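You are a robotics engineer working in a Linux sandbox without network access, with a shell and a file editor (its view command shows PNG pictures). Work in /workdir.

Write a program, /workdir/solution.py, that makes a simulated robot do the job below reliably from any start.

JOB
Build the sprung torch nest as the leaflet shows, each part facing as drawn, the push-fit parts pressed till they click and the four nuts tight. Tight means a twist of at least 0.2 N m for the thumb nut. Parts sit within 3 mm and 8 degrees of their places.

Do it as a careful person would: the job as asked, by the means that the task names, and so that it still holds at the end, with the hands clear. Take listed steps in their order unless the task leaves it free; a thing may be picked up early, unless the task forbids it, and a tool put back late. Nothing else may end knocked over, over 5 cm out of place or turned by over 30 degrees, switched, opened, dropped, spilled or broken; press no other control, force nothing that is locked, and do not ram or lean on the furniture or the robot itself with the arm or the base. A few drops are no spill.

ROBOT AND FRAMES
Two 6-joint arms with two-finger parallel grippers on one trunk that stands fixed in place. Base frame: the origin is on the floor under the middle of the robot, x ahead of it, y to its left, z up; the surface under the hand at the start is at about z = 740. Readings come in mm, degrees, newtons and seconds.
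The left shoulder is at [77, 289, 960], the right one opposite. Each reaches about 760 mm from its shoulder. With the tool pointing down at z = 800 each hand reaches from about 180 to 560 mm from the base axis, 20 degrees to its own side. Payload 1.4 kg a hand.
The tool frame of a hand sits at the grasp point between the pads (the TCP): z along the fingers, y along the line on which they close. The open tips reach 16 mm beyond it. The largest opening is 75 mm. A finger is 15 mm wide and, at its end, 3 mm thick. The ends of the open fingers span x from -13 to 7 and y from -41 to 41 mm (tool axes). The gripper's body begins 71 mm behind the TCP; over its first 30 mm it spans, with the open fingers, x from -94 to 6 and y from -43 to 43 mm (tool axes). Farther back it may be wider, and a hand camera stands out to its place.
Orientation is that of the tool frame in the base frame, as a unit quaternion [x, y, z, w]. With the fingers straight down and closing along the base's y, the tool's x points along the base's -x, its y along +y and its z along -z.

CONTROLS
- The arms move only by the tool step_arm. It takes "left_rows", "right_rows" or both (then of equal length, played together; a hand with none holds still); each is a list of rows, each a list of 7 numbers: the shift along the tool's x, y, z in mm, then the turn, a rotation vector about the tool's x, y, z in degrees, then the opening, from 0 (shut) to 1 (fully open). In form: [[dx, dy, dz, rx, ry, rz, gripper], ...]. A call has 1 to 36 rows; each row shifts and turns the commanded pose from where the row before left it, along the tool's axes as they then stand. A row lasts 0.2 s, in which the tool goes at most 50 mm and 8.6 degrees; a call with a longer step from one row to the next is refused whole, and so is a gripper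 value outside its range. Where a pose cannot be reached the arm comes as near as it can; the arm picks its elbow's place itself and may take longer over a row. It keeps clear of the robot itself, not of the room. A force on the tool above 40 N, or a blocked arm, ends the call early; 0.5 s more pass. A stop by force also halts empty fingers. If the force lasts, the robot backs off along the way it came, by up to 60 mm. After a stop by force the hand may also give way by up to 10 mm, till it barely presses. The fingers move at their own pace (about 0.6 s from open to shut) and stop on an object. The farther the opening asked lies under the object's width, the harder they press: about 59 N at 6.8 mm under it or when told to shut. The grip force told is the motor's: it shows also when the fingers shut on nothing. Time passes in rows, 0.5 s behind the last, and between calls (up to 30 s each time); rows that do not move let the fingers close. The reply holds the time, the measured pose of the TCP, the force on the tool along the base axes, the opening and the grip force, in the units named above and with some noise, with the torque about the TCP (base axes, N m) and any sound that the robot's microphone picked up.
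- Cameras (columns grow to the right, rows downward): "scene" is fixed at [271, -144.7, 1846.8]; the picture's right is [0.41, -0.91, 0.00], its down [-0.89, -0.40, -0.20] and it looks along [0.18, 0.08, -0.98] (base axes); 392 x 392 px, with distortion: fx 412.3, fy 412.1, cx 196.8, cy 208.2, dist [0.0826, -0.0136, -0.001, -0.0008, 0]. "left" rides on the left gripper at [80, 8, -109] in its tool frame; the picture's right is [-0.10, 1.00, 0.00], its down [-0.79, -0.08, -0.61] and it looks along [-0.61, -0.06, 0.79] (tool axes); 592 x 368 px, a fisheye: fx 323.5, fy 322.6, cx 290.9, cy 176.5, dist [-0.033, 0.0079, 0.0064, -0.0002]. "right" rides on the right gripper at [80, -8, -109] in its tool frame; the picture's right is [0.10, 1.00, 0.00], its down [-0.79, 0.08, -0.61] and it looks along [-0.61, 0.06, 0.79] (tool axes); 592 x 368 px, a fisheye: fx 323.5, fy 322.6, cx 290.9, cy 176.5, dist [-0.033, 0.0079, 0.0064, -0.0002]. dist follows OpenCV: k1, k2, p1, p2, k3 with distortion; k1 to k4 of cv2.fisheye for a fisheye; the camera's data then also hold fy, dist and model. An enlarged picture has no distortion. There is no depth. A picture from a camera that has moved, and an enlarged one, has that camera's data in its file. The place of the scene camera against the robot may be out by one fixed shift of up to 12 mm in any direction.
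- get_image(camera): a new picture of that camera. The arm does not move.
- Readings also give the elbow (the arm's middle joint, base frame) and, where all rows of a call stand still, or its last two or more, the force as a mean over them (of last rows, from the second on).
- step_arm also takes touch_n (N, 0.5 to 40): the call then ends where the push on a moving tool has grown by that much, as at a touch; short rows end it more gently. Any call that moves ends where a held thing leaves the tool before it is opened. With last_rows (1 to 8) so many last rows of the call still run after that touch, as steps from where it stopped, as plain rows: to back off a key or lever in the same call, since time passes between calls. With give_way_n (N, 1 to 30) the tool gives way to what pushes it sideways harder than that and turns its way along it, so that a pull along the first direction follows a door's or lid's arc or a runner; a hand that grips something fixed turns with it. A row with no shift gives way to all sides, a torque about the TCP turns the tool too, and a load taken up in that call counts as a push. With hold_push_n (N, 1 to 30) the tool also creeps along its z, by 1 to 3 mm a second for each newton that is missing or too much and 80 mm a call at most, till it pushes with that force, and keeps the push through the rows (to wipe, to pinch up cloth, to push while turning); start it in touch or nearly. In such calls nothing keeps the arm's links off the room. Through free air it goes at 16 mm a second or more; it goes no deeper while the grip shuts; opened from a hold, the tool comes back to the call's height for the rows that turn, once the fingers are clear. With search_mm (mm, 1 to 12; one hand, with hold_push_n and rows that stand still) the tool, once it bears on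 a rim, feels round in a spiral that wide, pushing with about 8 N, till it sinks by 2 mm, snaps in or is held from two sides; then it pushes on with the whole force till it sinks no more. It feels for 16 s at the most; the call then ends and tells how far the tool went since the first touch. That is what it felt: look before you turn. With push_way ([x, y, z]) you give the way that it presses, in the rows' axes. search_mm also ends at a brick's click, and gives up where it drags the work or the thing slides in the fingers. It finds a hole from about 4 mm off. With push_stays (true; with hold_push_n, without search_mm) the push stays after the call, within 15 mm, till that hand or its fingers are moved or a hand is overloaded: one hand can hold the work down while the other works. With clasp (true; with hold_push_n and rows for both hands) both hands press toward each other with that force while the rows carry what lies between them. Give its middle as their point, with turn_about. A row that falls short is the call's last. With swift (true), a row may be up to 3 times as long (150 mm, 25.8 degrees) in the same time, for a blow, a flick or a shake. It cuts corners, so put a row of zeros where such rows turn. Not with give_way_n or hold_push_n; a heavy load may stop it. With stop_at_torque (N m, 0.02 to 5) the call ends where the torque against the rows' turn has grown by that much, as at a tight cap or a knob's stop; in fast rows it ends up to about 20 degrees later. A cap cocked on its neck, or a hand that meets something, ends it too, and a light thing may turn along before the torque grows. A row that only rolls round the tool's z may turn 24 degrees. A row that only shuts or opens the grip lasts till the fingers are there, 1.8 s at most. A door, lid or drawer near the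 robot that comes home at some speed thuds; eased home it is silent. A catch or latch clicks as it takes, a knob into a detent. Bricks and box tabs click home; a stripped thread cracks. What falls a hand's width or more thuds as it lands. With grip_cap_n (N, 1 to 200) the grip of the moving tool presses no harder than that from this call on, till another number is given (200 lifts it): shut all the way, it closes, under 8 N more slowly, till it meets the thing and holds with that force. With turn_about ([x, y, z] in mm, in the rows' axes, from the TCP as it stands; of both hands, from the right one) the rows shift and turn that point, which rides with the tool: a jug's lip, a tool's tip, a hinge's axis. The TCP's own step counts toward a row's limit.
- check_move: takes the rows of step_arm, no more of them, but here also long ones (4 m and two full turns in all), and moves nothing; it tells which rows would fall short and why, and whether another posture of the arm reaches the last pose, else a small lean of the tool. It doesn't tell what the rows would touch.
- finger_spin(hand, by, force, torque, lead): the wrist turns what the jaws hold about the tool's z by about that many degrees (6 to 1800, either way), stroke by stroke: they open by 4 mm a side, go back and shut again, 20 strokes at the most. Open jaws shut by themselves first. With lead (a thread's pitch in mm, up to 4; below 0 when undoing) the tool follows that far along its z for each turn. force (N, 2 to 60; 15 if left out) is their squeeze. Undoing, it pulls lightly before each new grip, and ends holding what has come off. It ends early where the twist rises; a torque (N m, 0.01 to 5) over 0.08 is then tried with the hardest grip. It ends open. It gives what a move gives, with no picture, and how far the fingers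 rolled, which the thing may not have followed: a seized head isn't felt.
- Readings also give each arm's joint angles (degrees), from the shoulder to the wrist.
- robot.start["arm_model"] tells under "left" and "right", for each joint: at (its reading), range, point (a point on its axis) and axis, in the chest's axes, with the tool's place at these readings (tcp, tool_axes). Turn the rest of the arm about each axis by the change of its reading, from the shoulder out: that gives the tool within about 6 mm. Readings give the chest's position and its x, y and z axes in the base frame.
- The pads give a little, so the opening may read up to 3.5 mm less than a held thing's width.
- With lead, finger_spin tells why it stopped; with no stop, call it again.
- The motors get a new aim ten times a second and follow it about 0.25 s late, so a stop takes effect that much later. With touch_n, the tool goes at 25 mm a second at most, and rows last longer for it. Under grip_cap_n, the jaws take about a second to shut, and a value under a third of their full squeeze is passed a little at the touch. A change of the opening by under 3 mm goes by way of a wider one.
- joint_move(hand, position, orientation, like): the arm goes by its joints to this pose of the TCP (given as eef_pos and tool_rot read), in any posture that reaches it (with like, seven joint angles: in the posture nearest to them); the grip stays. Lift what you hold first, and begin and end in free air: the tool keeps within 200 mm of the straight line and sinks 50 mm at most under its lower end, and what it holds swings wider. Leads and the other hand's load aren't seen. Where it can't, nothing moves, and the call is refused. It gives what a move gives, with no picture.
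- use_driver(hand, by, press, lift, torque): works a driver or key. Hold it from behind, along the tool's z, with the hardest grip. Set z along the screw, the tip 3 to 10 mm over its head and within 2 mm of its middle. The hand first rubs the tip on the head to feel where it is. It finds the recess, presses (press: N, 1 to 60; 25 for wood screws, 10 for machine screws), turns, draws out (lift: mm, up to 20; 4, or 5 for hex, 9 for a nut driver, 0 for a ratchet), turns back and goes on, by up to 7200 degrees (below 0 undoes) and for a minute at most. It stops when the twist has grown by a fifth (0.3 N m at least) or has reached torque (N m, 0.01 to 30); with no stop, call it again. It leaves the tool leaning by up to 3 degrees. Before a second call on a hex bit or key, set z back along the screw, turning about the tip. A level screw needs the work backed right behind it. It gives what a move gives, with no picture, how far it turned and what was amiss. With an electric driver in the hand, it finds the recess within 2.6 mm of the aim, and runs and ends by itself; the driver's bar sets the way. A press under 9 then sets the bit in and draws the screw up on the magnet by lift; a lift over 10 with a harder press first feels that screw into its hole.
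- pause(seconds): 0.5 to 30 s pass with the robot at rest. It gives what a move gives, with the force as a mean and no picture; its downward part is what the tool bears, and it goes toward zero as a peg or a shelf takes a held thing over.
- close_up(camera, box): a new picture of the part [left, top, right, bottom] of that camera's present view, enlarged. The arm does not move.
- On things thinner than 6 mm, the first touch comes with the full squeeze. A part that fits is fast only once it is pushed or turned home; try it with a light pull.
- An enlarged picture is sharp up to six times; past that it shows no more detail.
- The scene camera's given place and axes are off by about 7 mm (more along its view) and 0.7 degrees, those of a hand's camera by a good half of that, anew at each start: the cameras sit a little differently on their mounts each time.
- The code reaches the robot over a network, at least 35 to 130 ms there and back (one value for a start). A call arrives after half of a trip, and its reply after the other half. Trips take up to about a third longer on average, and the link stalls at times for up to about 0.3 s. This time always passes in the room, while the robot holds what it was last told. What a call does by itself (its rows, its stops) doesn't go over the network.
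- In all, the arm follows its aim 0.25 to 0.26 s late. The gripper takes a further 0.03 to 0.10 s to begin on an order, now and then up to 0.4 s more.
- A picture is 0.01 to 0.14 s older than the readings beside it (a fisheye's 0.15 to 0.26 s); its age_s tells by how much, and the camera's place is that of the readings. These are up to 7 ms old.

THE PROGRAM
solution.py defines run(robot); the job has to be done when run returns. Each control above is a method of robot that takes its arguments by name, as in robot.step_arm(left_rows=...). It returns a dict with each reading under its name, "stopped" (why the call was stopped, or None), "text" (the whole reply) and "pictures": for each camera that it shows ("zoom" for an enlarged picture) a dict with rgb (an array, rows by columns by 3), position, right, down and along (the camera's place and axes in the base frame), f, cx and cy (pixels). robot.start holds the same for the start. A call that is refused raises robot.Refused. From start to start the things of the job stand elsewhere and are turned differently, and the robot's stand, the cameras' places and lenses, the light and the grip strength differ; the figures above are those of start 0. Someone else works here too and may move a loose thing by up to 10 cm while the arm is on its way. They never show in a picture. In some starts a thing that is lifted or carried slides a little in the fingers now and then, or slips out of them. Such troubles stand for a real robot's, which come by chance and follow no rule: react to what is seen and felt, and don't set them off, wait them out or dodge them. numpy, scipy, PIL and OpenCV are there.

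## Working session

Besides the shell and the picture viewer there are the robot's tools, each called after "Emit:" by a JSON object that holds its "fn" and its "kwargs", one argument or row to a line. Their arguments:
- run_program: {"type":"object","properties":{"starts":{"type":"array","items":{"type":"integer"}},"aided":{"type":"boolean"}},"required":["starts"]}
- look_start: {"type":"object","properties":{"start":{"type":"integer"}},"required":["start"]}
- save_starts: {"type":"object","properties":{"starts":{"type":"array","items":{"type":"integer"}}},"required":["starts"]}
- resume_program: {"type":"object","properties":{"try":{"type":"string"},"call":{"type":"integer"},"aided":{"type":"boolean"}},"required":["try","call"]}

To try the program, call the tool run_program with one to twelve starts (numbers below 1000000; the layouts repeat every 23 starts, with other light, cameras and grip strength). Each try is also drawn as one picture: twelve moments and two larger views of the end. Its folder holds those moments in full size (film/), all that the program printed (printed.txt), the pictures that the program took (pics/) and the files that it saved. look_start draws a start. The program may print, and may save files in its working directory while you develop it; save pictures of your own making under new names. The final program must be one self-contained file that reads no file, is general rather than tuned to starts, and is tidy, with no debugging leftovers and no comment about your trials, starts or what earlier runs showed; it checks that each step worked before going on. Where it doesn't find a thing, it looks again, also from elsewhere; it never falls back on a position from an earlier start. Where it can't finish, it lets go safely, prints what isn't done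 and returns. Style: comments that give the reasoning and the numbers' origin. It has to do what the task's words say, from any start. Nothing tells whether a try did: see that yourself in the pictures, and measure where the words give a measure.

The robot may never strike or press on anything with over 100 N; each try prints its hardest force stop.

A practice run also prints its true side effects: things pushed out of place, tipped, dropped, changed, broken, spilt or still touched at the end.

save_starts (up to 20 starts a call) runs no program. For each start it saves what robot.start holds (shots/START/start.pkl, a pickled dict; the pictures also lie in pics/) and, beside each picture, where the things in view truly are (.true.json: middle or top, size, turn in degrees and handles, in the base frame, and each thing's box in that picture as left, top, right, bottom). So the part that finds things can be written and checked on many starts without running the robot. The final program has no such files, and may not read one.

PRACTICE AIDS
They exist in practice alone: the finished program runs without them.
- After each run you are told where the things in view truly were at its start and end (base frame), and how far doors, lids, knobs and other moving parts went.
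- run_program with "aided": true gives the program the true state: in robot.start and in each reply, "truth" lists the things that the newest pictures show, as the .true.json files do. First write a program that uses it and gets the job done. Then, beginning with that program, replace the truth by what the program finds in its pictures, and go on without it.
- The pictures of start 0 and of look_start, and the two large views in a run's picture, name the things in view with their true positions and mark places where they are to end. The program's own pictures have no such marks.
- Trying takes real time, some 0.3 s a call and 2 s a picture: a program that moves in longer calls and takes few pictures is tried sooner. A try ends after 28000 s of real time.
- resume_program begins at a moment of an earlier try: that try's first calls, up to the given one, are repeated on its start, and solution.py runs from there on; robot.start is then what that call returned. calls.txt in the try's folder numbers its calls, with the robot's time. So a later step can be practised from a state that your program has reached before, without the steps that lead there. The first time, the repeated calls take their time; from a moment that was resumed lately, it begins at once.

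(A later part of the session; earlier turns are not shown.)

```bash
cd /workdir; cat src/50_arm.py src/60_world.py
```

```text
# ---------------------------------------------------------------- driving a soft arm

class Trouble(Exception):
    """A step did not work out; the message says what was seen or felt."""


class Slipped(Trouble):
    """The held part has left the fingers."""


def blend(A, B, s):
    """The pose at the share s of the straight way from A to B."""
    return pose(A[:3, 3] + s * (B[:3, 3] - A[:3, 3]), A[:3, :3] @ turn(s * unturn(inv(A) @ B)))


def heard(reply):
    return [w for w in ("click", "thud", "crack", "sound", "heard") if w in reply["text"]]


class Arm(Limb):
    """Each joint is a spring behind dry friction: it trails its command by a fixed angle in the
    way that it last moved, and bends under load. The commands make up for both."""
    DRAG = np.radians([0.25, 0.8, 0.5, 0.35, 0.3, 0.25])    # command less reading in slow free moves
    LEAST = np.radians([0.025, 0.03, 0.04, 0.06, 0.08, 0.15])   # turns that shift the tool by 0.25 mm
    JITTER = np.r_[[0.55] * 3, np.radians([0.1] * 3)]        # scatter of where a call ends
    STIFF = np.array([80e3, 80e3, 80e3, 10e3, 10e3, 10e3])  # N mm a radian, from pressing on the bench
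    FULL = 75.0                                             # the largest opening

    def __init__(self, robot, side, belief):
        super().__init__(side, robot.start, belief)
        self.robot, self.reply = robot, robot.start
        self.aim, self.way = self.q.copy(), np.zeros(6)
        self.trail = np.r_[np.zeros(6), self.DRAG]          # each joint's bias and drag, as learnt so far
        self.doubt = np.diag(np.r_[np.radians([0.15] * 6), 0.3 * self.DRAG] ** 2)
        self.opening = self.width = min(self.FULL, robot.start[side + "_gripper_width"])
        self.bend = np.zeros(6)                             # the part of the command that bears a load
        self.sounds = []

    def take(self, reply):
        q = self.links.solve(self.read_pose(reply))
        self.belief.fade(self, norm(q - self.q))
        self.reply, self.q, self.width = reply, q, reply[self.side + "_gripper_width"]

    def send(self, aims, openings, **options):
        """Plays joint commands, one a row; a step beyond a row's 50 mm or 8.6 degrees is split."""
        rows, ends = [], []
        A = self.links.chain(self.aim)[0]
        for aim, opening in zip(aims, openings):
            start, step = ends[-1] if ends else self.aim, six(inv(A) @ self.links.chain(aim)[0])
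            parts = math.ceil(max(norm(step[:3]) / 46, math.degrees(norm(step[3:])) / 8, 1e-9))
            for k in range(1, parts + 1):
                ends.append(start + (aim - start) * k / parts)
                B = self.links.chain(ends[-1])[0]
                step, A = six(inv(A) @ B), B
                rows.append([*step[:3].tolist(), *np.degrees(step[3:]).tolist(), float(opening) / self.FULL])
        for i in range(0, len(rows), 36):
            reply = self.robot.step_arm(**{self.side + "_rows": rows[i:i + 36]}, **options)
            self.aim, self.opening = ends[i:i + 36][-1], rows[i:i + 36][-1][6] * self.FULL
            self.take(reply)
            self.sounds += heard(reply)
            if reply["stopped"]:
                self.aim, self.bend = self.q.copy(), np.zeros(6)
                raise Trouble(reply["stopped"])
            if "out of reach" in reply["text"]:
                # The command stays where the arm got to, which only the reading tells.
                self.aim, self.bend = self.q + self.trail[:6] + self.way * self.trail[6:], np.zeros(6)
                raise Trouble(f"the {self.side} arm fell short")

    def commands(self, path, force=(0, 0, 0), torque=(0, 0, 0), start=None):
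        """Commands that lead the joints along a path, while the tool comes to exert a force and torque."""
        aims, last, aim = [], (self.q if start is None else start).copy(), self.aim - self.bend
        bend = self.links.chain(path[-1])[1].T @ np.r_[force, torque] / self.STIFF
        for k, q in enumerate(path, 1):
            goes = np.abs(q - last) > self.LEAST
            self.way = np.where(goes, np.sign(q - last), self.way)
            aim = np.where(goes, q + self.trail[:6] + self.way * self.trail[6:], aim)
            last = np.where(goes, q, last)
            aims.append(aim + self.bend + (bend - self.bend) * k / len(path))
        self.bend = bend
        return aims

    def follow(self, path, opening=None, wait=0, free=True, **load):
        """Moves through joint readings, one a row. In free air the joints' trailing is learnt anew."""
        before = self.q
        aims = self.commands(path, **load)
        aims += aims[-1:] * wait
        self.send(aims, [self.opening if opening is None else opening] * len(aims))
        if free:
            self.learn_trail(before, np.vstack([before, path])[-5:][0])

    def learn_trail(self, before, recent):
        """A Kalman step from the joints that were sliding when the move ended."""
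        self.doubt[:6, :6] += np.diag((0.2 * self.DRAG) ** 2) * min(1, 0.1 + norm(self.q - before))
        slid = (self.q - recent) * self.way > 3 * self.LEAST
        H = np.c_[np.eye(6), np.diag(self.way)][slid]
        spread = np.linalg.pinv(self.links.chain(self.q)[1])[slid] * self.JITTER
        noise = spread @ spread.T + np.diag((0.15 * self.DRAG[slid]) ** 2)
        gain = self.doubt @ H.T @ np.linalg.inv(H @ self.doubt @ H.T + noise)
        self.trail += gain @ ((self.aim - self.bend - self.q)[slid] - H @ self.trail)
        self.doubt -= gain @ H @ self.doubt

    def line(self, goal, pace, start=None):
        """Joints along the straight way of the tool to goal, pace mm a row."""
        start = self.tool() if start is None else start
        step = six(inv(start) @ goal)
        n = math.ceil(max(norm(step[:3]), 300 * norm(step[3:]), 1e-9) / pace)
        return self.joints(np.array([blend(start, goal, k / n) for k in range(1, n + 1)]))

    def miss(self, goal):
        """How far the tool is from goal, with half a finger's length of leverage on its turn."""
        step = six(inv(self.tool()) @ goal)
        return norm(step[:3]) + 30 * norm(step[3:])

    def set_opening(self, opening):
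        self.send([self.aim], [opening])

    def ease(self):
        """Takes the load off the joints where they stand, so that the hand won't jump when it lets go."""
        self.bend, self.way = np.zeros(6), np.zeros(6)
        self.send([self.q + self.trail[:6]], [self.opening])
# ---------------------------------------------------------------- the bench, and plans to move things on it

class Thing:
    """A part. Its pose T is in the frame of its host: None for the room, else the base or the plate."""

    def __init__(self, kind, T):
        self.kind, self.T, self.host = kind, T, None
        self.looked_at = False          # till then its place is rough and its facing unknown


class Leg:
    """One carry: the arm, its pose in the part's frame, the opening that the part takes up, the turn
    that the closing fingers give the part, and its pose at the end, in its host's frame if this is the last."""

    def __init__(self, arm, grasp, width, skew, end, last):
        self.arm, self.grasp, self.width, self.skew, self.end, self.last = arm, grasp, width, skew, end, last


def parking(side):
    """High beside the shoulder, where a resting hand is out of the other's way."""
    return pose((300, 270 if side == "left" else -270, 990), attitude(0, 8))


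def excess(x, scale):
    return (np.maximum(x, 0) / scale) ** 2


class Bench:
    PLAY_OPEN, PLAY_RELEASE = 6.0, 3.5      # mm between a pad and the part, before a grasp and after it
    HOVER = 22.0                            # mm above a grasp from where the part is looked at

    def __init__(self, arms, belief):
        self.arms, self.belief = arms, belief
        self.things, self.strangers = [], []
        self.fence = None

    def frame(self, host):
        return np.eye(4) if host is None else self.belief.base() if host == "base" else self.where(host)

    def where(self, thing):
        return self.frame(thing.host) @ thing.T

    def loose(self, kind):
        return [t for t in self.things if t.kind is kind and t.host is None]

    def standing(self, skip=None):
        """Shape and pose of everything on the bench."""
        return [(BASE, self.belief.base())] + [(t.kind.shape, self.where(t)) for t in self.things + self.strangers if t is not skip]

    def fence_in(self):
        """Walls and other people's things lie outside the outline of the kit and the shoulders."""
        P = [arm.links.foot[:2] for arm in self.arms]
        for shape, T in [(BASE, self.belief.base())] + [(t.kind.shape, self.where(t)) for t in self.things]:
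            P += list(apply(T, np.vstack(shape.skins)[::5])[:, :2])
        self.fence = ConvexHull(np.array(P)).equations.astype(np.float32)

    def beyond(self, P):
        return (P[..., :2] @ self.fence[:, :2].T + self.fence[:, 2]).max(-1)

    def gaps(self, P, skip=None, far=30.0):
        """Each point's distance from the bench and from what stands on it, up to far. Things count as
        solid down to the bench, so the way straight up from a free place is free too."""
        flat = P.reshape(-1, 3)
        gap = np.minimum(flat[:, 2] - TABLE, far)
        for shape, T in self.standing(skip):
            prisms = np.array(shape.prisms)
            extent = (np.hypot(np.abs(prisms[:, 0]) + prisms[:, 2], np.abs(prisms[:, 1]) + prisms[:, 3]) + prisms[:, 4]).max() + far
            near = np.flatnonzero(flat[:, 2] < T[2, 3] + prisms[:, 5].max() + far)
            near = near[(np.abs(flat[near, :2] - T[:2, 3]) < extent).all(1)]
            X, Y, Z = apply(inv(T), flat[near]).T
            for x, y, hx, hy, r, top in prisms:
                aside = np.hypot(np.maximum(np.abs(X - x) - hx, 0), np.maximum(np.abs(Y - y) - hy, 0)) - r
                gap[near] = np.minimum(gap[near], np.hypot(np.maximum(aside, 0), np.maximum(Z - top, 0)))
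        return gap.reshape(P.shape[:-1])

    def strain(self, arm, poses):
        """A cost for each tool pose from the arm's posture alone; infinite where it can't be taken."""
        q = arm.joints(poses)
        room, angles = Links.room(q), np.degrees(q)
        # A straight elbow places poorly, and the calibration holds best with the wrist near its middle.
        cost = 1.5 * excess(12 - room, 12) + 3 * excess(50 - angles[..., 2], 40)
        cost += excess(np.abs(angles[..., 4]), 70) + excess(np.abs(angles[..., 5]), 150)
        other = parking("right" if arm.side == "left" else "left")[:2, 3]
        for point in ((0, 0, 0, 1), (80, 0, -109, 1), (-44, 0, -240, 1)):      # TCP, camera, wrist
            p = poses @ np.array(point)
            room = np.minimum(room, np.minimum(p[..., 0] - 185, np.linalg.norm(p[..., :2] - other, axis=-1) - 170))
        return np.where(room > 0, cost, np.inf)

    def crowding(self, poses, opening, skip):
        """A cost for each of a list of tool poses from how near the hand comes to things."""
        points = hand_points(opening)
        P = points @ poses[:, :3, :3].transpose(0, 2, 1).astype(np.float32) + poses[:, None, :3, 3].astype(np.float32)
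        # The fingertips are placed to a millimetre or two, the rest of the hand is known less well.
        need = np.minimum(10, 0.06 * np.linalg.norm(points - PINCH, axis=1))
        spare = (self.gaps(P, skip, 18) - need).min(1)
        cost = 2 * excess(7 - spare, 7) + excess(self.beyond(P[:, ::7]).max(1) - 15, 12)
        return np.where(spare > -0.5, cost, np.inf)

    def options(self, kind, T, rise, wanted=True, play=None, skip=None):
        """The cost of every wanted grasp [arm, tilt, heading] of a part at T, from which the hand also has
        to rise by so much. With play, the hand's room among the things counts too."""
        poses = T @ kind.grasps
        high = poses.copy()
        high[..., 2, 3] += rise
        cost = np.array([np.maximum(self.strain(arm, poses), self.strain(arm, high)) for arm in self.arms])
        cost = np.where(wanted, cost + excess(TILTS - 25, 30)[:, None] + excess(10 - TILTS, 20)[:, None], np.inf)
        widths = np.where(np.isnan(kind.widths), np.nanmin(kind.widths), kind.widths)
        for width in np.unique(widths) if play else ():
            pick = np.isfinite(cost).any(0) & (widths == width)
            if pick.any():
                cost[:, pick] += self.crowding(poses[pick], min(Arm.FULL, width + 2 * play), skip)
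        return cost

    def plan(self, thing, seat, host, spin_cost=0):
        """The next carry that brings a loose thing to its seat: straight there if one grasp suits both
        ends well, else to a free spot where it can be taken anew, turned or by the other arm."""
        kind, free = thing.kind, not (thing.kind.faced and thing.looked_at)
        allowed = np.isfinite(kind.widths) | free
        # Where the arm can't square up to a far box, the closing fingers turn the box to suit them.
        for skew in (0,) if kind.round or free else (0, 12, -12, 24, -24, 35, -35):
            play = self.PLAY_OPEN + kind.radius * math.sin(math.radians(abs(skew))) * (kind is not PLATE) / 2
            take = self.options(kind, thing.T @ pose(yaw=skew), self.HOVER, allowed, play, thing)
            if take.min() < 9:
                break
        if kind in (PLATE, SENSOR):     # their lengthwise grasps are the less sure
            take = take + 3 * (HEADINGS % 180 == 0) * (not free)
        give = self.options(kind, self.frame(host) @ seat, kind.depth + 15, allowed, self.PLAY_RELEASE, thing) + spin_cost
        direct = take + (give.min(2, keepdims=True) if free else give)
        a, t, h = np.unravel_index(direct.argmin(), direct.shape)
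        twist = HEADINGS[give[a, t].argmin()] - HEADINGS[h] if free else 0
        cost, choice = direct.min(), (a, t, h, seat @ pose(yaw=twist), True)
        detour = 3.0                    # a second grasp costs time and is one more chance of a slip
        if np.isfinite(take.min()) and cost > take.min() + give.min() + detour:
            staged, first = self.stage(thing, take, give, free)
            if staged + detour < cost:
                cost, choice = staged, first
        if not np.isfinite(cost):
            raise Trouble(f"no hand can bring the {kind.name} to its place")
        a, t, h, end, last = choice
        return Leg(self.arms[a], kind.grasps[t, h], kind.widths[h] if np.isfinite(kind.widths[h]) else np.nanmax(kind.widths), skew, end, last)

    def stage(self, thing, take, give, free):
        """The best carry to a free spot, with the cost of both carries."""
        kind = thing.kind
        ends = [c.min(2, keepdims=True) + 0 * HEADINGS if free else c for c in (take, give)]

        def both_legs(there):
            return (ends[0] + there).min() + (ends[1] + there).min()

        grid = np.array([(x, y, TABLE) for x in range(300, 580, 25) for y in range(-350, 351, 25)], float)
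        spots = []
        for p, room in zip(grid, self.elbow_room(grid, thing)):
            if room > min(kind.radius, 50) + 12:
                there = self.options(kind, pose(p), self.HOVER)
                cramped = excess(kind.radius + 60 - room, 40) + norm(p - thing.T[:3, 3]) / 1000
                spots += [(both_legs(np.roll(there, -k, 2)) + cramped, cramped, p, k) for k in range(1 if free else len(HEADINGS))]
        best, tried = (np.inf, None), 0
        for rough, cramped, p, k in sorted(spots, key=lambda s: s[0]):
            if rough >= best[0] or tried >= (25 if best[1] else 150):
                break
            T = pose(p, yaw=HEADINGS[k])
            if self.elbow_room(apply(T, kind.shape.edges[::12, :3]), thing).min() < 12:
                continue
            tried += 1
            there = self.options(kind, T, self.HOVER, np.isfinite(ends).any(0), self.PLAY_OPEN, thing)
            if both_legs(there) + cramped < best[0]:
                a, t, h = np.unravel_index((ends[0] + there).argmin(), there.shape)
                first = take[a, t].argmin() if free else h
                best = both_legs(there) + cramped, (a, t, first, T @ pose(yaw=HEADINGS[h] - HEADINGS[first]), False)
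        return best

    def elbow_room(self, P, skip):
        """How far each point lies, seen from above, from the other things and inside the fence."""
        room = -self.beyond(P) + 15
        for shape, T in self.standing(skip):
            X, Y, _ = apply(inv(T), P).T
            for x, y, hx, hy, r, _ in shape.prisms:
                room = np.minimum(room, np.hypot(np.maximum(np.abs(X - x) - hx, 0), np.maximum(np.abs(Y - y) - hy, 0)) - r)
        return room

    def route(self, arm, goal, opening, held=None, grip=None):
        """Joints, one set a row, that take the hand up, across at the lowest clear height and down to goal."""
        points = hand_points(opening)
        if held:
            r, steps = held.kind.radius, np.linspace(-1, 1, 3 + int(held.kind.radius / 5))
            disc = [(r * x, r * y, z) for x in steps for y in steps for z in (0, held.kind.height) if math.hypot(x, y) <= 1]
            points = np.vstack([points, apply(grip, disc)])
        start, last = arm.tool(), arm.joints(goal[None])[0]
        if Links.room(last) < -2:
            raise Trouble(f"a pose is out of the {arm.side} arm's reach")
        for z in np.arange(min(start[2, 3], goal[2, 3]), TABLE + 330, 15):
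            tops = [shifted(T, UP * max(0, z - T[2, 3])) for T in (start, goal)]
            a, b = np.clip(arm.joints(np.array(tops)), Links.LOW, Links.HIGH)
            way = max(norm(tops[1][:3, 3] - tops[0][:3, 3]), 330 * np.abs(b - a).max())
            poses = np.array([arm.tool(q) for q in np.linspace(a, b, 2 + int(way / 12))])
            # The arm cuts corners and sags on the way: it needs up to 20 mm more room between the ends.
            ends = np.minimum(np.arange(len(poses)), np.arange(len(poses))[::-1])
            if self.fence is None or (self.gaps(np.array([apply(T, points) for T in poses]), held).min(1) >= np.minimum(20, 4 + 5 * ends)).all():
                break
        up = np.clip(arm.line(tops[0], 18), Links.LOW - 0.05, Links.HIGH + 0.05) if tops[0][2, 3] > start[2, 3] + 1 else np.zeros((0, 6))
        down = np.clip(arm.line(goal, 18, tops[1]), Links.LOW - 0.05, Links.HIGH + 0.05) if tops[1][2, 3] > goal[2, 3] + 1 else last[None]
        s = np.linspace(0, 1, 3 + int(way / 32))[1:, None]
        return np.vstack([up, a + (b - a) * (s + s * s * (3 - 2 * s)) / 2, down])
```

```bash
cd /workdir; cat src/70_see.py src/80_work.py
```

```text
# ---------------------------------------------------------------- finding things

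def likeness(hues, hue):
    """How well colours match a part's, 0 to 1. A colour is given against the bench's as the
    logarithms of red over green, of blue over green, and of green."""
    red, blue, bright = np.moveaxis(hues, -1, 0)
    if hue is None:                     # white: 0.06 redder than the mint bench, and no darker
        return np.clip((red - 0.02) / 0.025, 0, 1) * np.clip((bright + 0.25) / 0.2, 0, 1) * (red < 0.2) * (blue > -0.08)
    off = np.abs(wrap(np.degrees(np.arctan2(blue, red)) - hue))
    band = 7 if -90 < hue < -60 else 14         # brass and yellow lie only 10 degrees apart
    return np.clip((np.hypot(red, blue) - 0.12) / 0.15, 0, 1) * np.clip(2 - 2 * off / band, 0, 1)


def bareness(hues):
    return np.clip((0.05 - hues[..., 0]) / 0.02, 0, 1) * (np.hypot(hues[..., 0], hues[..., 1]) < 0.1)


def log_colours(view):
    L = np.log(view.rgb + 8)
    return np.dstack([L[..., 0] - L[..., 1], L[..., 2] - L[..., 1], L[..., 1]])


class Shot:
    """A hand camera's whole picture, with the posture in which it was taken."""

    def __init__(self, arm, pic):
        self.arm, self.q, self.view = arm, arm.q.copy(), View(pic)
        self.fingers = gripper_shape(arm.width), inv(arm.mount())
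        self.hidden = self.view.silhouette(*self.fingers, 5)

    def camera(self, x=None):
        return self.arm.tool(self.q, x) @ self.arm.mount(x)

    def read(self, P, image):
        """An image's values where these points of the room show, and which of them do show."""
        Y = apply(inv(self.camera()), P)
        u = self.view.pixel(Y)
        shown = self.view.inside(u) & (Y[..., 2] > 20) & (View.sample(self.hidden.astype(np.uint8), u) == 0)
        return View.sample(image, u), shown

    def shows(self, shape, T):
        """The share of a thing's edges that lie in the picture and not behind the hand."""
        return self.read(apply(T, shape.edges[::20, :3]), self.view.rgb)[1].mean()

    def hues(self):
        """Colours against the bench's, which fills most of the space in front of the robot.
        Brightness is taken against the bench nearby, as lamps and shadows vary it."""
        hues = log_colours(self.view)
        values, shown = self.read(plane(300, 700, -300, 300, 12, 0), hues)
        hues -= np.median(values[shown], 0)
        bare = ((np.hypot(hues[..., 0], hues[..., 1]) < 0.05) & (hues[..., 2] > -0.5)).astype(np.float32)
        hues[..., 2] -= cv2.GaussianBlur(hues[..., 2] * bare, (0, 0), 15) / (cv2.GaussianBlur(bare, (0, 0), 15) + 0.01)
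        return hues

    def search(self, shape, T, span, cover=(), scales=(1,), best=2):
        """The best fit of a large thing that may be far from T."""
        fits, cover = [], [self.fingers] + [(s, inv(self.camera()) @ W) for s, W in cover]
        for scale in scales:
            start = inv(self.camera()) @ T
            start[:3, 3] *= scale
            fits += [refine([self.view], shape, S, [30, 30, 30, 6, 6, 6], cover, 8) for S in slide(self.view, shape, start, span, cover, best)]
        return max(fits, key=lambda f: f.share)


def plane(x0, x1, y0, y1, step, height):
    X, Y = np.meshgrid(np.arange(x0, x1, step), np.arange(y0, y1, step), indexing="ij")
    return np.stack([X, Y, np.full(X.shape, TABLE + height)], -1)


class Map:
    """The bench from above as a set of pictures shows it, as far as the arms reach."""
    CELL = 4.0
    AREA = (200, 840, -540, 440, CELL)

    def __init__(self, shots):
        self.shots, self.grid = shots, plane(*self.AREA, 0)
        self.hues, self.layers = [s.hues() for s in shots], {}

    def hide(self, shape, T):
        """What lies behind a large thing is unknown, not absent."""
        for shot in self.shots:
            shot.hidden |= shot.view.silhouette(shape, inv(shot.camera()) @ T, 2)
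        self.layers = {}

    def layer(self, height, measure):
        """The mean of a measure of colour over the pictures that show each cell; near ones count more."""
        if height not in self.layers:
            P = self.grid + UP * height
            reads = [s.read(P, hues) for s, hues in zip(self.shots, self.hues)]
            self.layers[height] = [(values, shown * 300 ** 2 / ((P - s.camera()[:3, 3]) ** 2).sum(-1))
                                   for s, (values, shown) in zip(self.shots, reads)]
        seen = self.layers[height]
        return (sum(measure(values) * w for values, w in seen) / (sum(w for _, w in seen) + 0.15)).astype(np.float32)

    def mean_over(self, layer, inside):
        """The layer's mean over the region inside(x, y) round each cell."""
        k = np.arange(-38, 39) * self.CELL
        region = inside(*np.meshgrid(k, k, indexing="ij")).astype(np.float32)
        return cv2.filter2D(layer, -1, region / region.sum(), borderType=cv2.BORDER_CONSTANT)

    @staticmethod
    def peaks(score, apart, most):
        tops = np.argwhere(score >= cv2.dilate(score, np.ones((apart, apart))))
        return sorted(map(tuple, tops), key=lambda k: -score[k])[:most]

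    def slabs(self, most):
        """Likely poses of the base and the plate: dark oblongs with bright bench round them."""
        dark = self.layer(8, lambda hues: np.clip(-(hues[..., 2] + 0.35) / 0.15, -1, 1))
        yaws, scores = np.arange(0, 180, 6), []
        for yaw in np.radians(yaws):
            def out(x, y):
                return np.maximum(np.abs(x * math.cos(yaw) + y * math.sin(yaw)) - 105, np.abs(y * math.cos(yaw) - x * math.sin(yaw)) - 50)
            scores.append(self.mean_over(dark, lambda x, y: out(x, y) < 0) - self.mean_over(dark, lambda x, y: np.abs(out(x, y) - 24) < 12))
        scores = np.array(scores)
        return [pose(self.grid[k], yaw=yaws[scores[(slice(None), *k)].argmax()]) for k in self.peaks(scores.max(0), 19, most)]

    def candidates(self, kind):
        """Likely places of a small part, best first: its colour stands there at all its heights,
        has bare bench round it and has the part's outline."""
        r = min(kind.radius, np.nanmin(kind.widths) / 2 + 2)
        inner = r - 7 if kind is RING else 0
        heights = {TUBE: (12, 22, 55, 95), BUSH: (12,), SWITCH: (6, 12)}.get(kind, [z for z in (6, 12, 22) if z < kind.height])
        layers = [self.layer(z, lambda hues: likeness(hues, kind.hue)) for z in heights]
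        score = np.min([self.mean_over(m, lambda x, y: (np.hypot(x, y) >= inner) & (np.hypot(x, y) <= r)) for m in layers], 0)
        alike, bare, known = (self.mean_over(m, lambda x, y: np.abs(np.hypot(x, y) - kind.radius - 16) < 8)
                              for m in (layers[0], self.layer(6, bareness), self.layer(6, lambda hues: 1)))
        score = (score - alike * (1.5 if kind is BUSH else 0.5)) * np.clip((bare / (known + 0.01) - 0.2) / 0.35, 0, 1)
        # Caps and washers of another kit have the springs' colours, but match their outline by 0.64 at most.
        least = {RED: 0.68, BLUE: 0.68, RING: 0.6, TUBE: 0.38, BUSH: 0.48}.get(kind, 0.3)
        found = [(self.overlap(kind, pose(self.grid[k])), k) for k in self.peaks(score, 1 + 2 * int(kind.radius / 3), len(kind.seats) + 4)
                 if score[k] > (0.45 if kind.hue is None else 0.18)]
        log(kind.name, [(round(float(m), 2), round(float(score[k]), 2), self.grid[k][:2]) for m, k in found])  #D
        return [pose(self.grid[k]) for match, k in sorted(found, key=lambda c: -c[0] ** 2 * score[c[1]]) if match > least]

    def overlap(self, kind, T):
        """How well a part's outline matches in the best three pictures that show it: the intersection
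        over the union with its colour or, for the tube, which is as white as the walls, its edges."""
        scores = []
        for shot, hues in zip(self.shots, self.hues):
            S = inv(shot.camera()) @ T
            mask = shot.view.silhouette(kind.shape, S)
            if mask.sum() < 60 or (mask & shot.hidden).sum() > 0.25 * mask.sum():
                continue
            if kind is TUBE:
                near = slide(shot.view, kind.shape, S, 8, [shot.fingers])[0]
                fit = refine([shot.view], kind.shape, near, [8, 8, 2, 1, 1, 0.1], [shot.fingers], 4, S)
                scores.append(fit.share * shot.shows(kind.shape, T))
                continue
            x, y, w, h = cv2.boundingRect(mask.astype(np.uint8))
            window = np.s_[max(0, y - 7):y + h + 7, max(0, x - 7):x + w + 7]
            colour = ((likeness(hues[window], kind.hue) > 0.4) & ~shot.hidden[window]).astype(np.float32)
            common = cv2.matchTemplate(colour, mask[y:y + h, x:x + w].astype(np.float32), cv2.TM_CCORR).max()
            scores.append(common / (mask.sum() + colour.sum() - common))
        return float(np.mean(sorted(scores)[-3:])) if scores else 0.3


class Eyes:
    # Viewpoints for the left hand (place, heading, tilt), mirrored for the right. They stay 190 mm over
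    # the bench and no farther out than the shoulders, as nothing is known yet of walls or tall things.
    TOUR = [((300, 240, 950), 0, 3), ((480, 240, 965), 0, 15), ((430, 170, 930), -45, 25), ((490, 60, 965), -15, 22), ((330, 50, 950), -15, 8)]
    DETOUR = [((285, 100, 930), -15, -12), ((400, 130, 930), 45, 8), ((530, 150, 930), 25, 15), ((530, 240, 930), -15, 8),
              ((430, 270, 940), -30, -5), ((330, 250, 930), -70, 0)]

    def __init__(self, robot, arms, bench, go):
        self.robot, self.arms, self.bench, self.belief, self.go = robot, arms, bench, bench.belief, go
        self.lens = {arm: View(robot.start["pictures"][arm.side]) for arm in arms}

    def shot(self, arm):
        return Shot(arm, self.robot.get_image(camera=arm.side)["pictures"][arm.side])

    def zoom(self, arm, P, margin):
        """An enlarged picture of these points of the room; 100 pixels give the most detail there is."""
        lens = self.lens[arm]
        u = lens.pixel(apply(inv(arm.camera()), P))
        side = int(np.clip(np.ptp(u, axis=0).max() + 2 * margin, 100, lens.size[1]))
        left, top = np.clip((u.min(0) + u.max(0) - side) / 2, 0, lens.size - side).astype(int).tolist()
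        return View(self.robot.close_up(camera=arm.side, box=[left, top, left + side, top + side])["pictures"]["zoom"])

    def cover(self, arm, skip=None, held=None, grip=None):
        """What may stand in front of a thing, in the camera's frame."""
        C = inv(arm.camera())
        others = [(shape, C @ T) for shape, T in self.bench.standing(held) if shape is not skip[0] or norm(T - skip[1]) > 1e-6]
        others = [(shape, T) for shape, T in others if norm(T[:3, 3]) < norm((C @ skip[1])[:3, 3]) + 130]
        return others + [(gripper_shape(arm.width), inv(arm.mount()))] + ([(held.kind.shape, inv(arm.mount()) @ grip)] if held else [])

    def tour(self, views):
        shots = []
        for arm, side in zip(self.arms, (1, -1)):
            for (x, y, z), heading, tilt in views:
                self.go(arm, pose((x, side * y, z), attitude(side * heading, tilt)), arm.FULL)
                shots.append(self.shot(arm))
        return shots

    def survey(self):
        """Calibrates both arms and finds the kit."""
        for arm in self.arms:
            view, fingers, T = self.lens[arm], gripper_shape(arm.width), inv(arm.mount())
            fits = [refine([view], fingers, S, [5, 5, 5, 0.3, 0.3, 0.3], (), 8, T) for S in slide(view, fingers, T, 35, (), 4)]
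            self.belief.learn(lambda x: inv(arm.mount(x)), max(fits, key=lambda f: f.share))
        shots = self.tour(self.TOUR)
        if not self.calibrate(shots):
            shots += self.tour(self.DETOUR)
            if not self.calibrate(shots):
                raise Trouble("the nest base is not to be seen")
        self.find_front(shots)
        if not self.take_stock(shots):
            self.take_stock(shots + self.tour(self.DETOUR))

    def learn_base(self, shot, fit, gate=40.0):
        return self.belief.learn(lambda x: inv(shot.camera(x)) @ self.belief.base(x), fit, gate)

    def calibrate(self, shots):
        """The base is a known shape on a level bench: each picture of it tells how that arm errs."""
        starts = []
        for arm in self.arms:
            own = [s for s in shots if s.arm is arm]
            tries = [(s, s.search(BASE, T, 40, scales=(0.93, 1, 1.07), best=1)) for T in Map(own).slabs(2)
                     for s in sorted(own, key=lambda s: -s.shows(BASE, T))[:2]]
            starts.append(max(tries, key=lambda t: t[1].share * t[0].shows(BASE, t[0].camera() @ t[1].T)))
        log('first fits', [f.share for _, f in starts])  #D
        if min(fit.share for _, fit in starts) < 0.6:           # the plate matches the base's edges by 0.45
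            return False
        self.belief.put_base(starts[0][0].camera() @ starts[0][1].T, Belief.LOOSE)
        for first, fit in starts:
            if abs(wrap(yaw_of(first.camera() @ fit.T) - yaw_of(self.belief.base()))) > 90:
                fit = first.search(BASE, first.camera() @ fit.T @ pose(yaw=180), 4, best=1)
            self.learn_base(first, fit)
            for shot in sorted((s for s in shots if s.arm is first.arm and s is not first), key=lambda s: -s.shows(BASE, self.belief.base())):
                self.belief.fade(shot.arm, math.inf)
                if shot.shows(BASE, self.belief.base()) > 0.6:
                    fit = shot.search(BASE, self.belief.base(), 25)
                    if fit.share > 0.55:
                        self.learn_base(shot, fit)
                    log('  base', shot.arm.side, round(fit.share, 2), round(self.belief.surprise))  #D
            self.belief.fade(first.arm, math.inf)
        return True

    def find_front(self, shots):
        """The front is the long side with the white label in its middle."""
        scores = []
        for B in (self.belief.base(), self.belief.base() @ pose(yaw=180)):
            ratios = []
            for shot in shots:
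                eye = apply(inv(B), shot.camera()[:3, 3]) - [0, -52, 8]
                values, shown = shot.read(apply(B, [(x, -52, z) for x in np.linspace(-80, 80, 41) for z in (5, 8, 11)]), shot.view.tint[..., 0].copy())
                if -eye[1] > 0.25 * norm(eye) and shown.mean() > 0.9:
                    values = values.reshape(41, 3).max(1)
                    ratios.append(np.median(values[15:26]) / np.median(np.r_[values[:8], values[-8:]]))
            scores.append(max(ratios) if ratios else 1.4)       # a side not seen may well be the one
        log('front', scores)  #D
        if scores[1] > scores[0]:
            self.belief.x[50] += math.pi

    def find_plate(self, chart):
        fits = []
        for T in chart.slabs(3):
            if norm(T[:3, 3] - self.belief.base()[:3, 3]) > 80:
                for shot in sorted(chart.shots, key=lambda s: -s.shows(PLATE.shape, T) / norm(s.camera()[:3, 3] - T[:3, 3]) ** 0.5)[:2]:
                    fits += [(shot, shot.search(PLATE.shape, T @ pose(yaw=a), 12, best=1)) for a in (0, 180)]
        shot, fit = max(fits, key=lambda f: f[1].share, default=(None, Fit(None)))
        if fit.share < 0.45:
            return []
        W = shot.camera() @ fit.T
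        return [pose((*W[:2, 3], TABLE), yaw=yaw_of(W) + (0 if big_boss_side(shot.view, fit.T) > 0 else 180))]

    def take_stock(self, shots):
        """Enters the parts that these pictures show and that aren't known yet. True if none is missing."""
        chart, things = Map(shots), self.bench.things
        for shape, T in self.bench.standing():
            if shape in (BASE, PLATE.shape, TUBE.shape):
                chart.hide(shape, T)
        for kind in (PLATE, TUBE, RING, SENSOR, SWITCH, BUFFER, RED, BLUE, NUT, BUSH):      # large ones hide small ones
            missing = len(kind.seats) - sum(t.kind is kind for t in things)
            for T in [] if not missing else self.find_plate(chart) if kind is PLATE else chart.candidates(kind):
                if missing and self.bench.gaps(T[None, :3, 3] + UP * 12)[0] > 8:
                    things.append(Thing(kind, T))
                    things[-1].looked_at = kind is PLATE
                    missing -= 1
                    if kind.radius > 19:
                        chart.hide(kind.shape, T)
        self.bench.fence_in()
        log('stock', [(t.kind.name, t.T[:2, 3]) for t in things])  #D
        return len(things) == sum(len(kind.seats) for kind in LEAFLET)

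    def locate(self, arm, thing):
        """Measures a loose thing that the hand hovers over. False if it isn't where it should be."""
        kind, C = thing.kind, arm.camera()
        prior, cover = inv(C) @ thing.T, self.cover(arm, (kind.shape, thing.T))
        rough = 1 if not thing.looked_at else 0.5
        if kind is PLATE:
            view = self.shot(arm).view
        else:
            view = self.zoom(arm, apply(thing.T, np.vstack(kind.shape.skins)), 36 * rough)
        span = 32 * rough * view.focal[0] / View.BARE
        starts = []
        for yaw in range(0, 360, 15) if kind in (SWITCH, SENSOR) and not thing.looked_at else (0,):
            for scale in (0.94, 1, 1.06) if not thing.looked_at else (1,):
                T = prior @ pose(yaw=yaw)
                T[:3, 3] *= scale
                starts += [(S, score, T) for S, score in slide(view, kind.shape, T, span, cover[-1:], 1, True)]
        slack = [15, 15, 3, 1, 1, 10 if kind in (SWITCH, SENSOR, PLATE) else 0.1]
        fits = [refine([view], kind.shape, S, slack, cover, 4, pose(prior[:3, 3], T[:3, :3])) for S, _, T in sorted(starts, key=lambda s: -s[1])[:8]]
        fit = max(fits, key=lambda f: f.share)
        W = C @ fit.T
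        log('locate', kind.name, np.array([f.share for f in fits]), W[:3, 3] - thing.T[:3, 3], 'z', round(W[2, 3] - TABLE, 1), 'yaw', round(yaw_of(W)), 'lean', round(lean_of(W), 1))  #D
        show('locate', view, [(kind.shape, fit.T, cover)], dict(kind=kind.name, C=C, prior=prior, T=fit.T, width=arm.width, mount=arm.mount()))  #D
        if fit.share < 0.4:
            return False
        thing.T = pose(W[:3, 3], yaw=yaw_of(W) if kind in (SWITCH, SENSOR, PLATE) else yaw_of(thing.T))
        thing.looked_at = True
        return True

    def in_hand(self, arm, thing, grip, views=None):
        """Where the held thing sits in the tool's frame; it may have slid or swung between the pads."""
        kind, M = thing.kind, inv(arm.mount())
        views = views or [self.shot(arm).view if kind is PLATE else self.zoom(arm, apply(arm.tool() @ grip, np.vstack(kind.shape.skins)), 12)]
        cover = [(gripper_shape(arm.width), M)]
        slack = [3, 3, 3, 3, 3, 2 if kind in (SWITCH, SENSOR, PLATE) else 0.1]
        starts = [M @ grip] + slide(views[0], kind.shape, M @ grip, 10 * views[0].focal[0] / View.BARE, cover, 1)
        fit = max((refine(views, kind.shape, S, slack, cover, 3, M @ grip) for S in starts), key=lambda f: f.share)
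        log('in hand', kind.name, round(fit.share, 2), mmdeg(inv(grip) @ inv(M) @ fit.T))  #D
        show('hand', views[0], [(kind.shape, fit.T, cover)], dict(kind=kind.name, C=arm.camera(), prior=M @ grip, T=fit.T, width=arm.width, mount=arm.mount()))  #D
        return inv(M) @ fit.T if fit.share > 0.35 else None

    def sight(self, arm, host, spot, held=None, grip=None):
        """Measures the base, or the plate on it, from where the hand is, with a close look at spot.
        Gives the held thing's pose in the tool's frame."""
        shot, W = self.shot(arm), self.bench.frame(host)
        shape = BASE if host == "base" else host.kind.shape
        P = apply(W, spot)
        if held and held.kind is not PLATE:
            skin = np.vstack(held.kind.shape.skins)
            P = np.vstack([P, apply(arm.tool() @ grip, skin[skin[:, 2] < 40])])
        views = [self.zoom(arm, P, 12), shot.view]
        if held:
            grip = self.in_hand(arm, held, grip, views if held.kind.radius > 19 else views[:1])
            if grip is None:
                raise Slipped(f"the {held.kind.name} is not between the fingers")
        cover, prior = self.cover(arm, (shape, W), held, grip), inv(arm.camera()) @ W
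        starts = [prior] + slide(shot.view, shape, prior, 14, cover, 1)
        fit = max((refine(views[1:], shape, S, [6, 6, 4, 1.5, 1.5, 1.5], cover, 5, prior) for S in starts), key=lambda f: f.share)
        fit = refine(views, shape, fit.T, [6, 6, 4, 1.5, 1.5, 1.5], cover, 1.5, prior)
        log('sight', round(fit.share, 2), mmdeg(inv(prior) @ fit.T))  #D
        show('sight', views[1], [(shape, fit.T, cover)], dict(T=fit.T)); show('sightz', views[0], [(shape, fit.T, cover)])  #D
        if fit.share < 0.4:
            raise Trouble("the nest is not where it was")
        if host == "base":
            self.belief.loosen(1, 0.2)
            self.learn_base(shot, fit, math.inf)
            log('  surprise', round(self.belief.surprise), mmdeg(inv(inv(arm.camera()) @ self.belief.base()) @ fit.T))  #D
        else:
            host.T = inv(self.belief.base()) @ arm.camera() @ fit.T
        return grip


def big_boss_side(view, T):
    """Positive if the plate's wider boss is at +x of its pose T: only it is bright 19.5 mm from its middle."""
    a = np.linspace(0, 2 * math.pi, 24, endpoint=False)
    ring = np.c_[19.5 * np.cos(a), 19.5 * np.sin(a), np.full(24, 16.5)]
    right, left = (View.sample(view.tint, view.pixel(apply(T, ring + [x, 0, 0])))[:, 0] for x in (52, -52))
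    return np.percentile(right, 30) - np.percentile(left, 30)
# ---------------------------------------------------------------- picking and fitting

class Job:
    def __init__(self, robot):
        self.robot, self.belief = robot, Belief()
        self.arms = [Arm(robot, side, self.belief) for side in ("left", "right")]
        self.bench = Bench(self.arms, self.belief)
        self.eyes = Eyes(robot, self.arms, self.bench, self.go)
        self.held = self.grip = None
        self.plate = None

    def go(self, arm, goal, opening=None, wait=1):
        """Takes one hand to goal over the things on the bench, once the other is out of the way."""
        for other in self.arms:
            if other is not arm and norm(other.tool()[:3, 3] - parking(other.side)[:3, 3]) > 40:
                other.follow(self.bench.route(other, parking(other.side), other.opening))
        opening = arm.opening if opening is None else opening
        path = self.bench.route(arm, goal, arm.width if self.held else max(opening, arm.width), self.held, self.grip)
        arm.follow(path, opening, wait)

    def run_up(self, arm, T, length=5.0):
        """From where to come at T so that all the large joints slide, and thus stop where told."""
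        return np.r_[-length * unit(T[:2, 3] - arm.links.foot[:2]), 0.6 * length]

    def pick(self, thing, seat, host):
        """Looks at a thing from the grasp that the plan gives, till plan and picture agree, and lifts it."""
        kind, bench = thing.kind, self.bench
        for _ in range(4):
            leg = bench.plan(thing, seat, host)
            arm = leg.arm
            opening = min(arm.FULL, leg.width + 2 * bench.PLAY_OPEN + kind.radius * math.sin(math.radians(abs(leg.skew))) * (kind is not PLATE))
            log('leg', kind.name, arm.side, 'last' if leg.last else leg.end[:2, 3], describe(arm, thing.T @ leg.grasp), describe(arm, (bench.frame(host) if leg.last else np.eye(4)) @ leg.end @ leg.grasp))  #D
            goal = thing.T @ pose(yaw=leg.skew) @ leg.grasp
            back = goal[:3, 0] * [1, 1, 0]
            hover = shifted(goal, UP * (bench.HOVER + (0 if thing.looked_at else 8)) + 8 * unit(back))
            if arm.miss(hover) > 16:
                self.go(arm, hover, min(arm.FULL, opening + 14))
            before, known = thing.T, thing.looked_at
            if not self.eyes.locate(arm, thing):
                raise Trouble(f"the {kind.name} is not where it was seen")
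            if norm(thing.T[:3, 3] - before[:3, 3]) < 10 and (known or not kind.faced):
                break
        goal = thing.T @ pose(yaw=leg.skew) @ leg.grasp
        arm.follow(arm.line(shifted(goal, UP * 12 + 7 * unit(back)), 8), opening)
        arm.follow(arm.line(goal, 3))
        log('  at grasp', mmdeg(inv(goal) @ arm.tool()), (arm.tool() - goal)[:3, 3])  #D
        if arm.miss(goal) > 2.2:
            arm.follow(arm.line(shifted(goal, UP * 4 + 5 * unit(back)), 4))
            arm.follow(arm.line(goal, 1.5))
            log('  at grasp', mmdeg(inv(goal) @ arm.tool()), (arm.tool() - goal)[:3, 3])  #D
        arm.set_opening(0)
        log('  width', arm.width, leg.width)  #D
        if abs(arm.width + 1.5 - leg.width) > 3.5:
            raise Trouble(f"the fingers did not close on the {kind.name}")
        self.held, self.grip = thing, inv(arm.tool()) @ thing.T @ pose(yaw=leg.skew)
        self.grip[1, 3] = inv(leg.grasp)[1, 3]          # the pads have centred it
        return leg

    def release(self, arm, host, T):
        thing, self.held = self.held, None
        thing.host, thing.T = host, T
        arm.ease()
        arm.set_opening(min(arm.FULL, arm.width + 1.5 + 2 * self.bench.PLAY_RELEASE))

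    def put_down(self, leg):
        arm, thing = leg.arm, self.held
        self.go(arm, shifted(leg.end @ inv(self.grip), UP * 14))
        self.grip = self.eyes.in_hand(arm, thing, self.grip)
        if self.grip is None:
            raise Slipped(f"the {thing.kind.name} is not between the fingers")
        goal = leg.end @ inv(self.grip)
        arm.follow(arm.line(shifted(goal, -UP * 4), 3), free=False, force=-3 * UP)
        T = arm.tool() @ self.grip
        log('  put down', mmdeg(inv(leg.end) @ T))  #D
        self.release(arm, None, pose(T[:3, 3], yaw=yaw_of(T)))

    def fit(self, leg, seat, host):
        arm, thing, kind = leg.arm, self.held, self.held.kind

        def tool_at(height):
            return self.bench.frame(host) @ shifted(leg.end, UP * height) @ inv(self.grip)

        def offset():
            return inv(leg.end) @ inv(self.bench.frame(host)) @ arm.tool() @ self.grip

        spot = apply(seat, [(0, 0, kind.depth), (0, 0, max(0, kind.depth - 20))])
        ready = kind.depth + 4
        self.go(arm, shifted(tool_at(ready + 8), self.run_up(arm, tool_at(0))))
        self.grip = self.eyes.sight(arm, host, spot, thing, self.grip)
        for attempt in range(4):
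            for k in range(4):
                if k or attempt:
                    arm.follow(arm.line(shifted(tool_at(ready), self.run_up(arm, tool_at(0))), 6))
                arm.follow(arm.line(tool_at(ready), 2))
                log('  ready', mmdeg(offset()) - [0, 0, ready, 0, 0, 0])  #D
                if norm(offset()[:2, 3]) < 0.8:
                    break
            self.grip = self.eyes.sight(arm, host, spot, thing, self.grip)
            log('  seen ready', mmdeg(offset()) - [0, 0, ready, 0, 0, 0])  #D
            enter = max(kind.depth - 9, -2)
            arm.follow(arm.line(tool_at(enter), 2.5), free=False, force=-3 * UP)
            log('  entered', mmdeg(offset()), 'of', enter, arm.reply[arm.side + '_wrist_force'])  #D
            if offset()[2, 3] < kind.depth - 3:
                break
        else:
            raise Trouble(f"the {kind.name} does not go on")
        if enter > 0:
            arm.follow(arm.line(tool_at(-1), 6), free=False, force=-3 * UP)
            log('  down', mmdeg(offset()), arm.reply[arm.side + '_wrist_force'])  #D
        if kind.clicks:
            for force in (8, 14, 20, 26, 32):
                arm.sounds.clear()
                arm.follow(arm.line(shifted(arm.tool(), -UP * 1), 0.34), free=False, force=-force * UP, wait=1)
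                log('  pressed', force, mmdeg(offset()), arm.reply[arm.side + '_wrist_force'], arm.sounds)  #D
                if arm.sounds:
                    break
        self.release(arm, host, seat.copy())
        arm.follow(arm.line(shifted(arm.tool(), UP * (kind.depth + 10)), 12))
        self.eyes.sight(arm, host, spot)

    def install(self, kind, seat):
        host = self.plate if kind.on_plate else "base"
        target = (self.bench.frame(host) @ seat)[:3, 3]
        thing = min(self.bench.loose(kind), key=lambda t: norm(t.T[:3, 3] - target))
        for _ in range(4):
            leg = self.pick(thing, seat, host)
            if leg.last:
                self.fit(leg, seat, host)
                if kind is PLATE:
                    self.plate = thing
                return
            self.put_down(leg)
```

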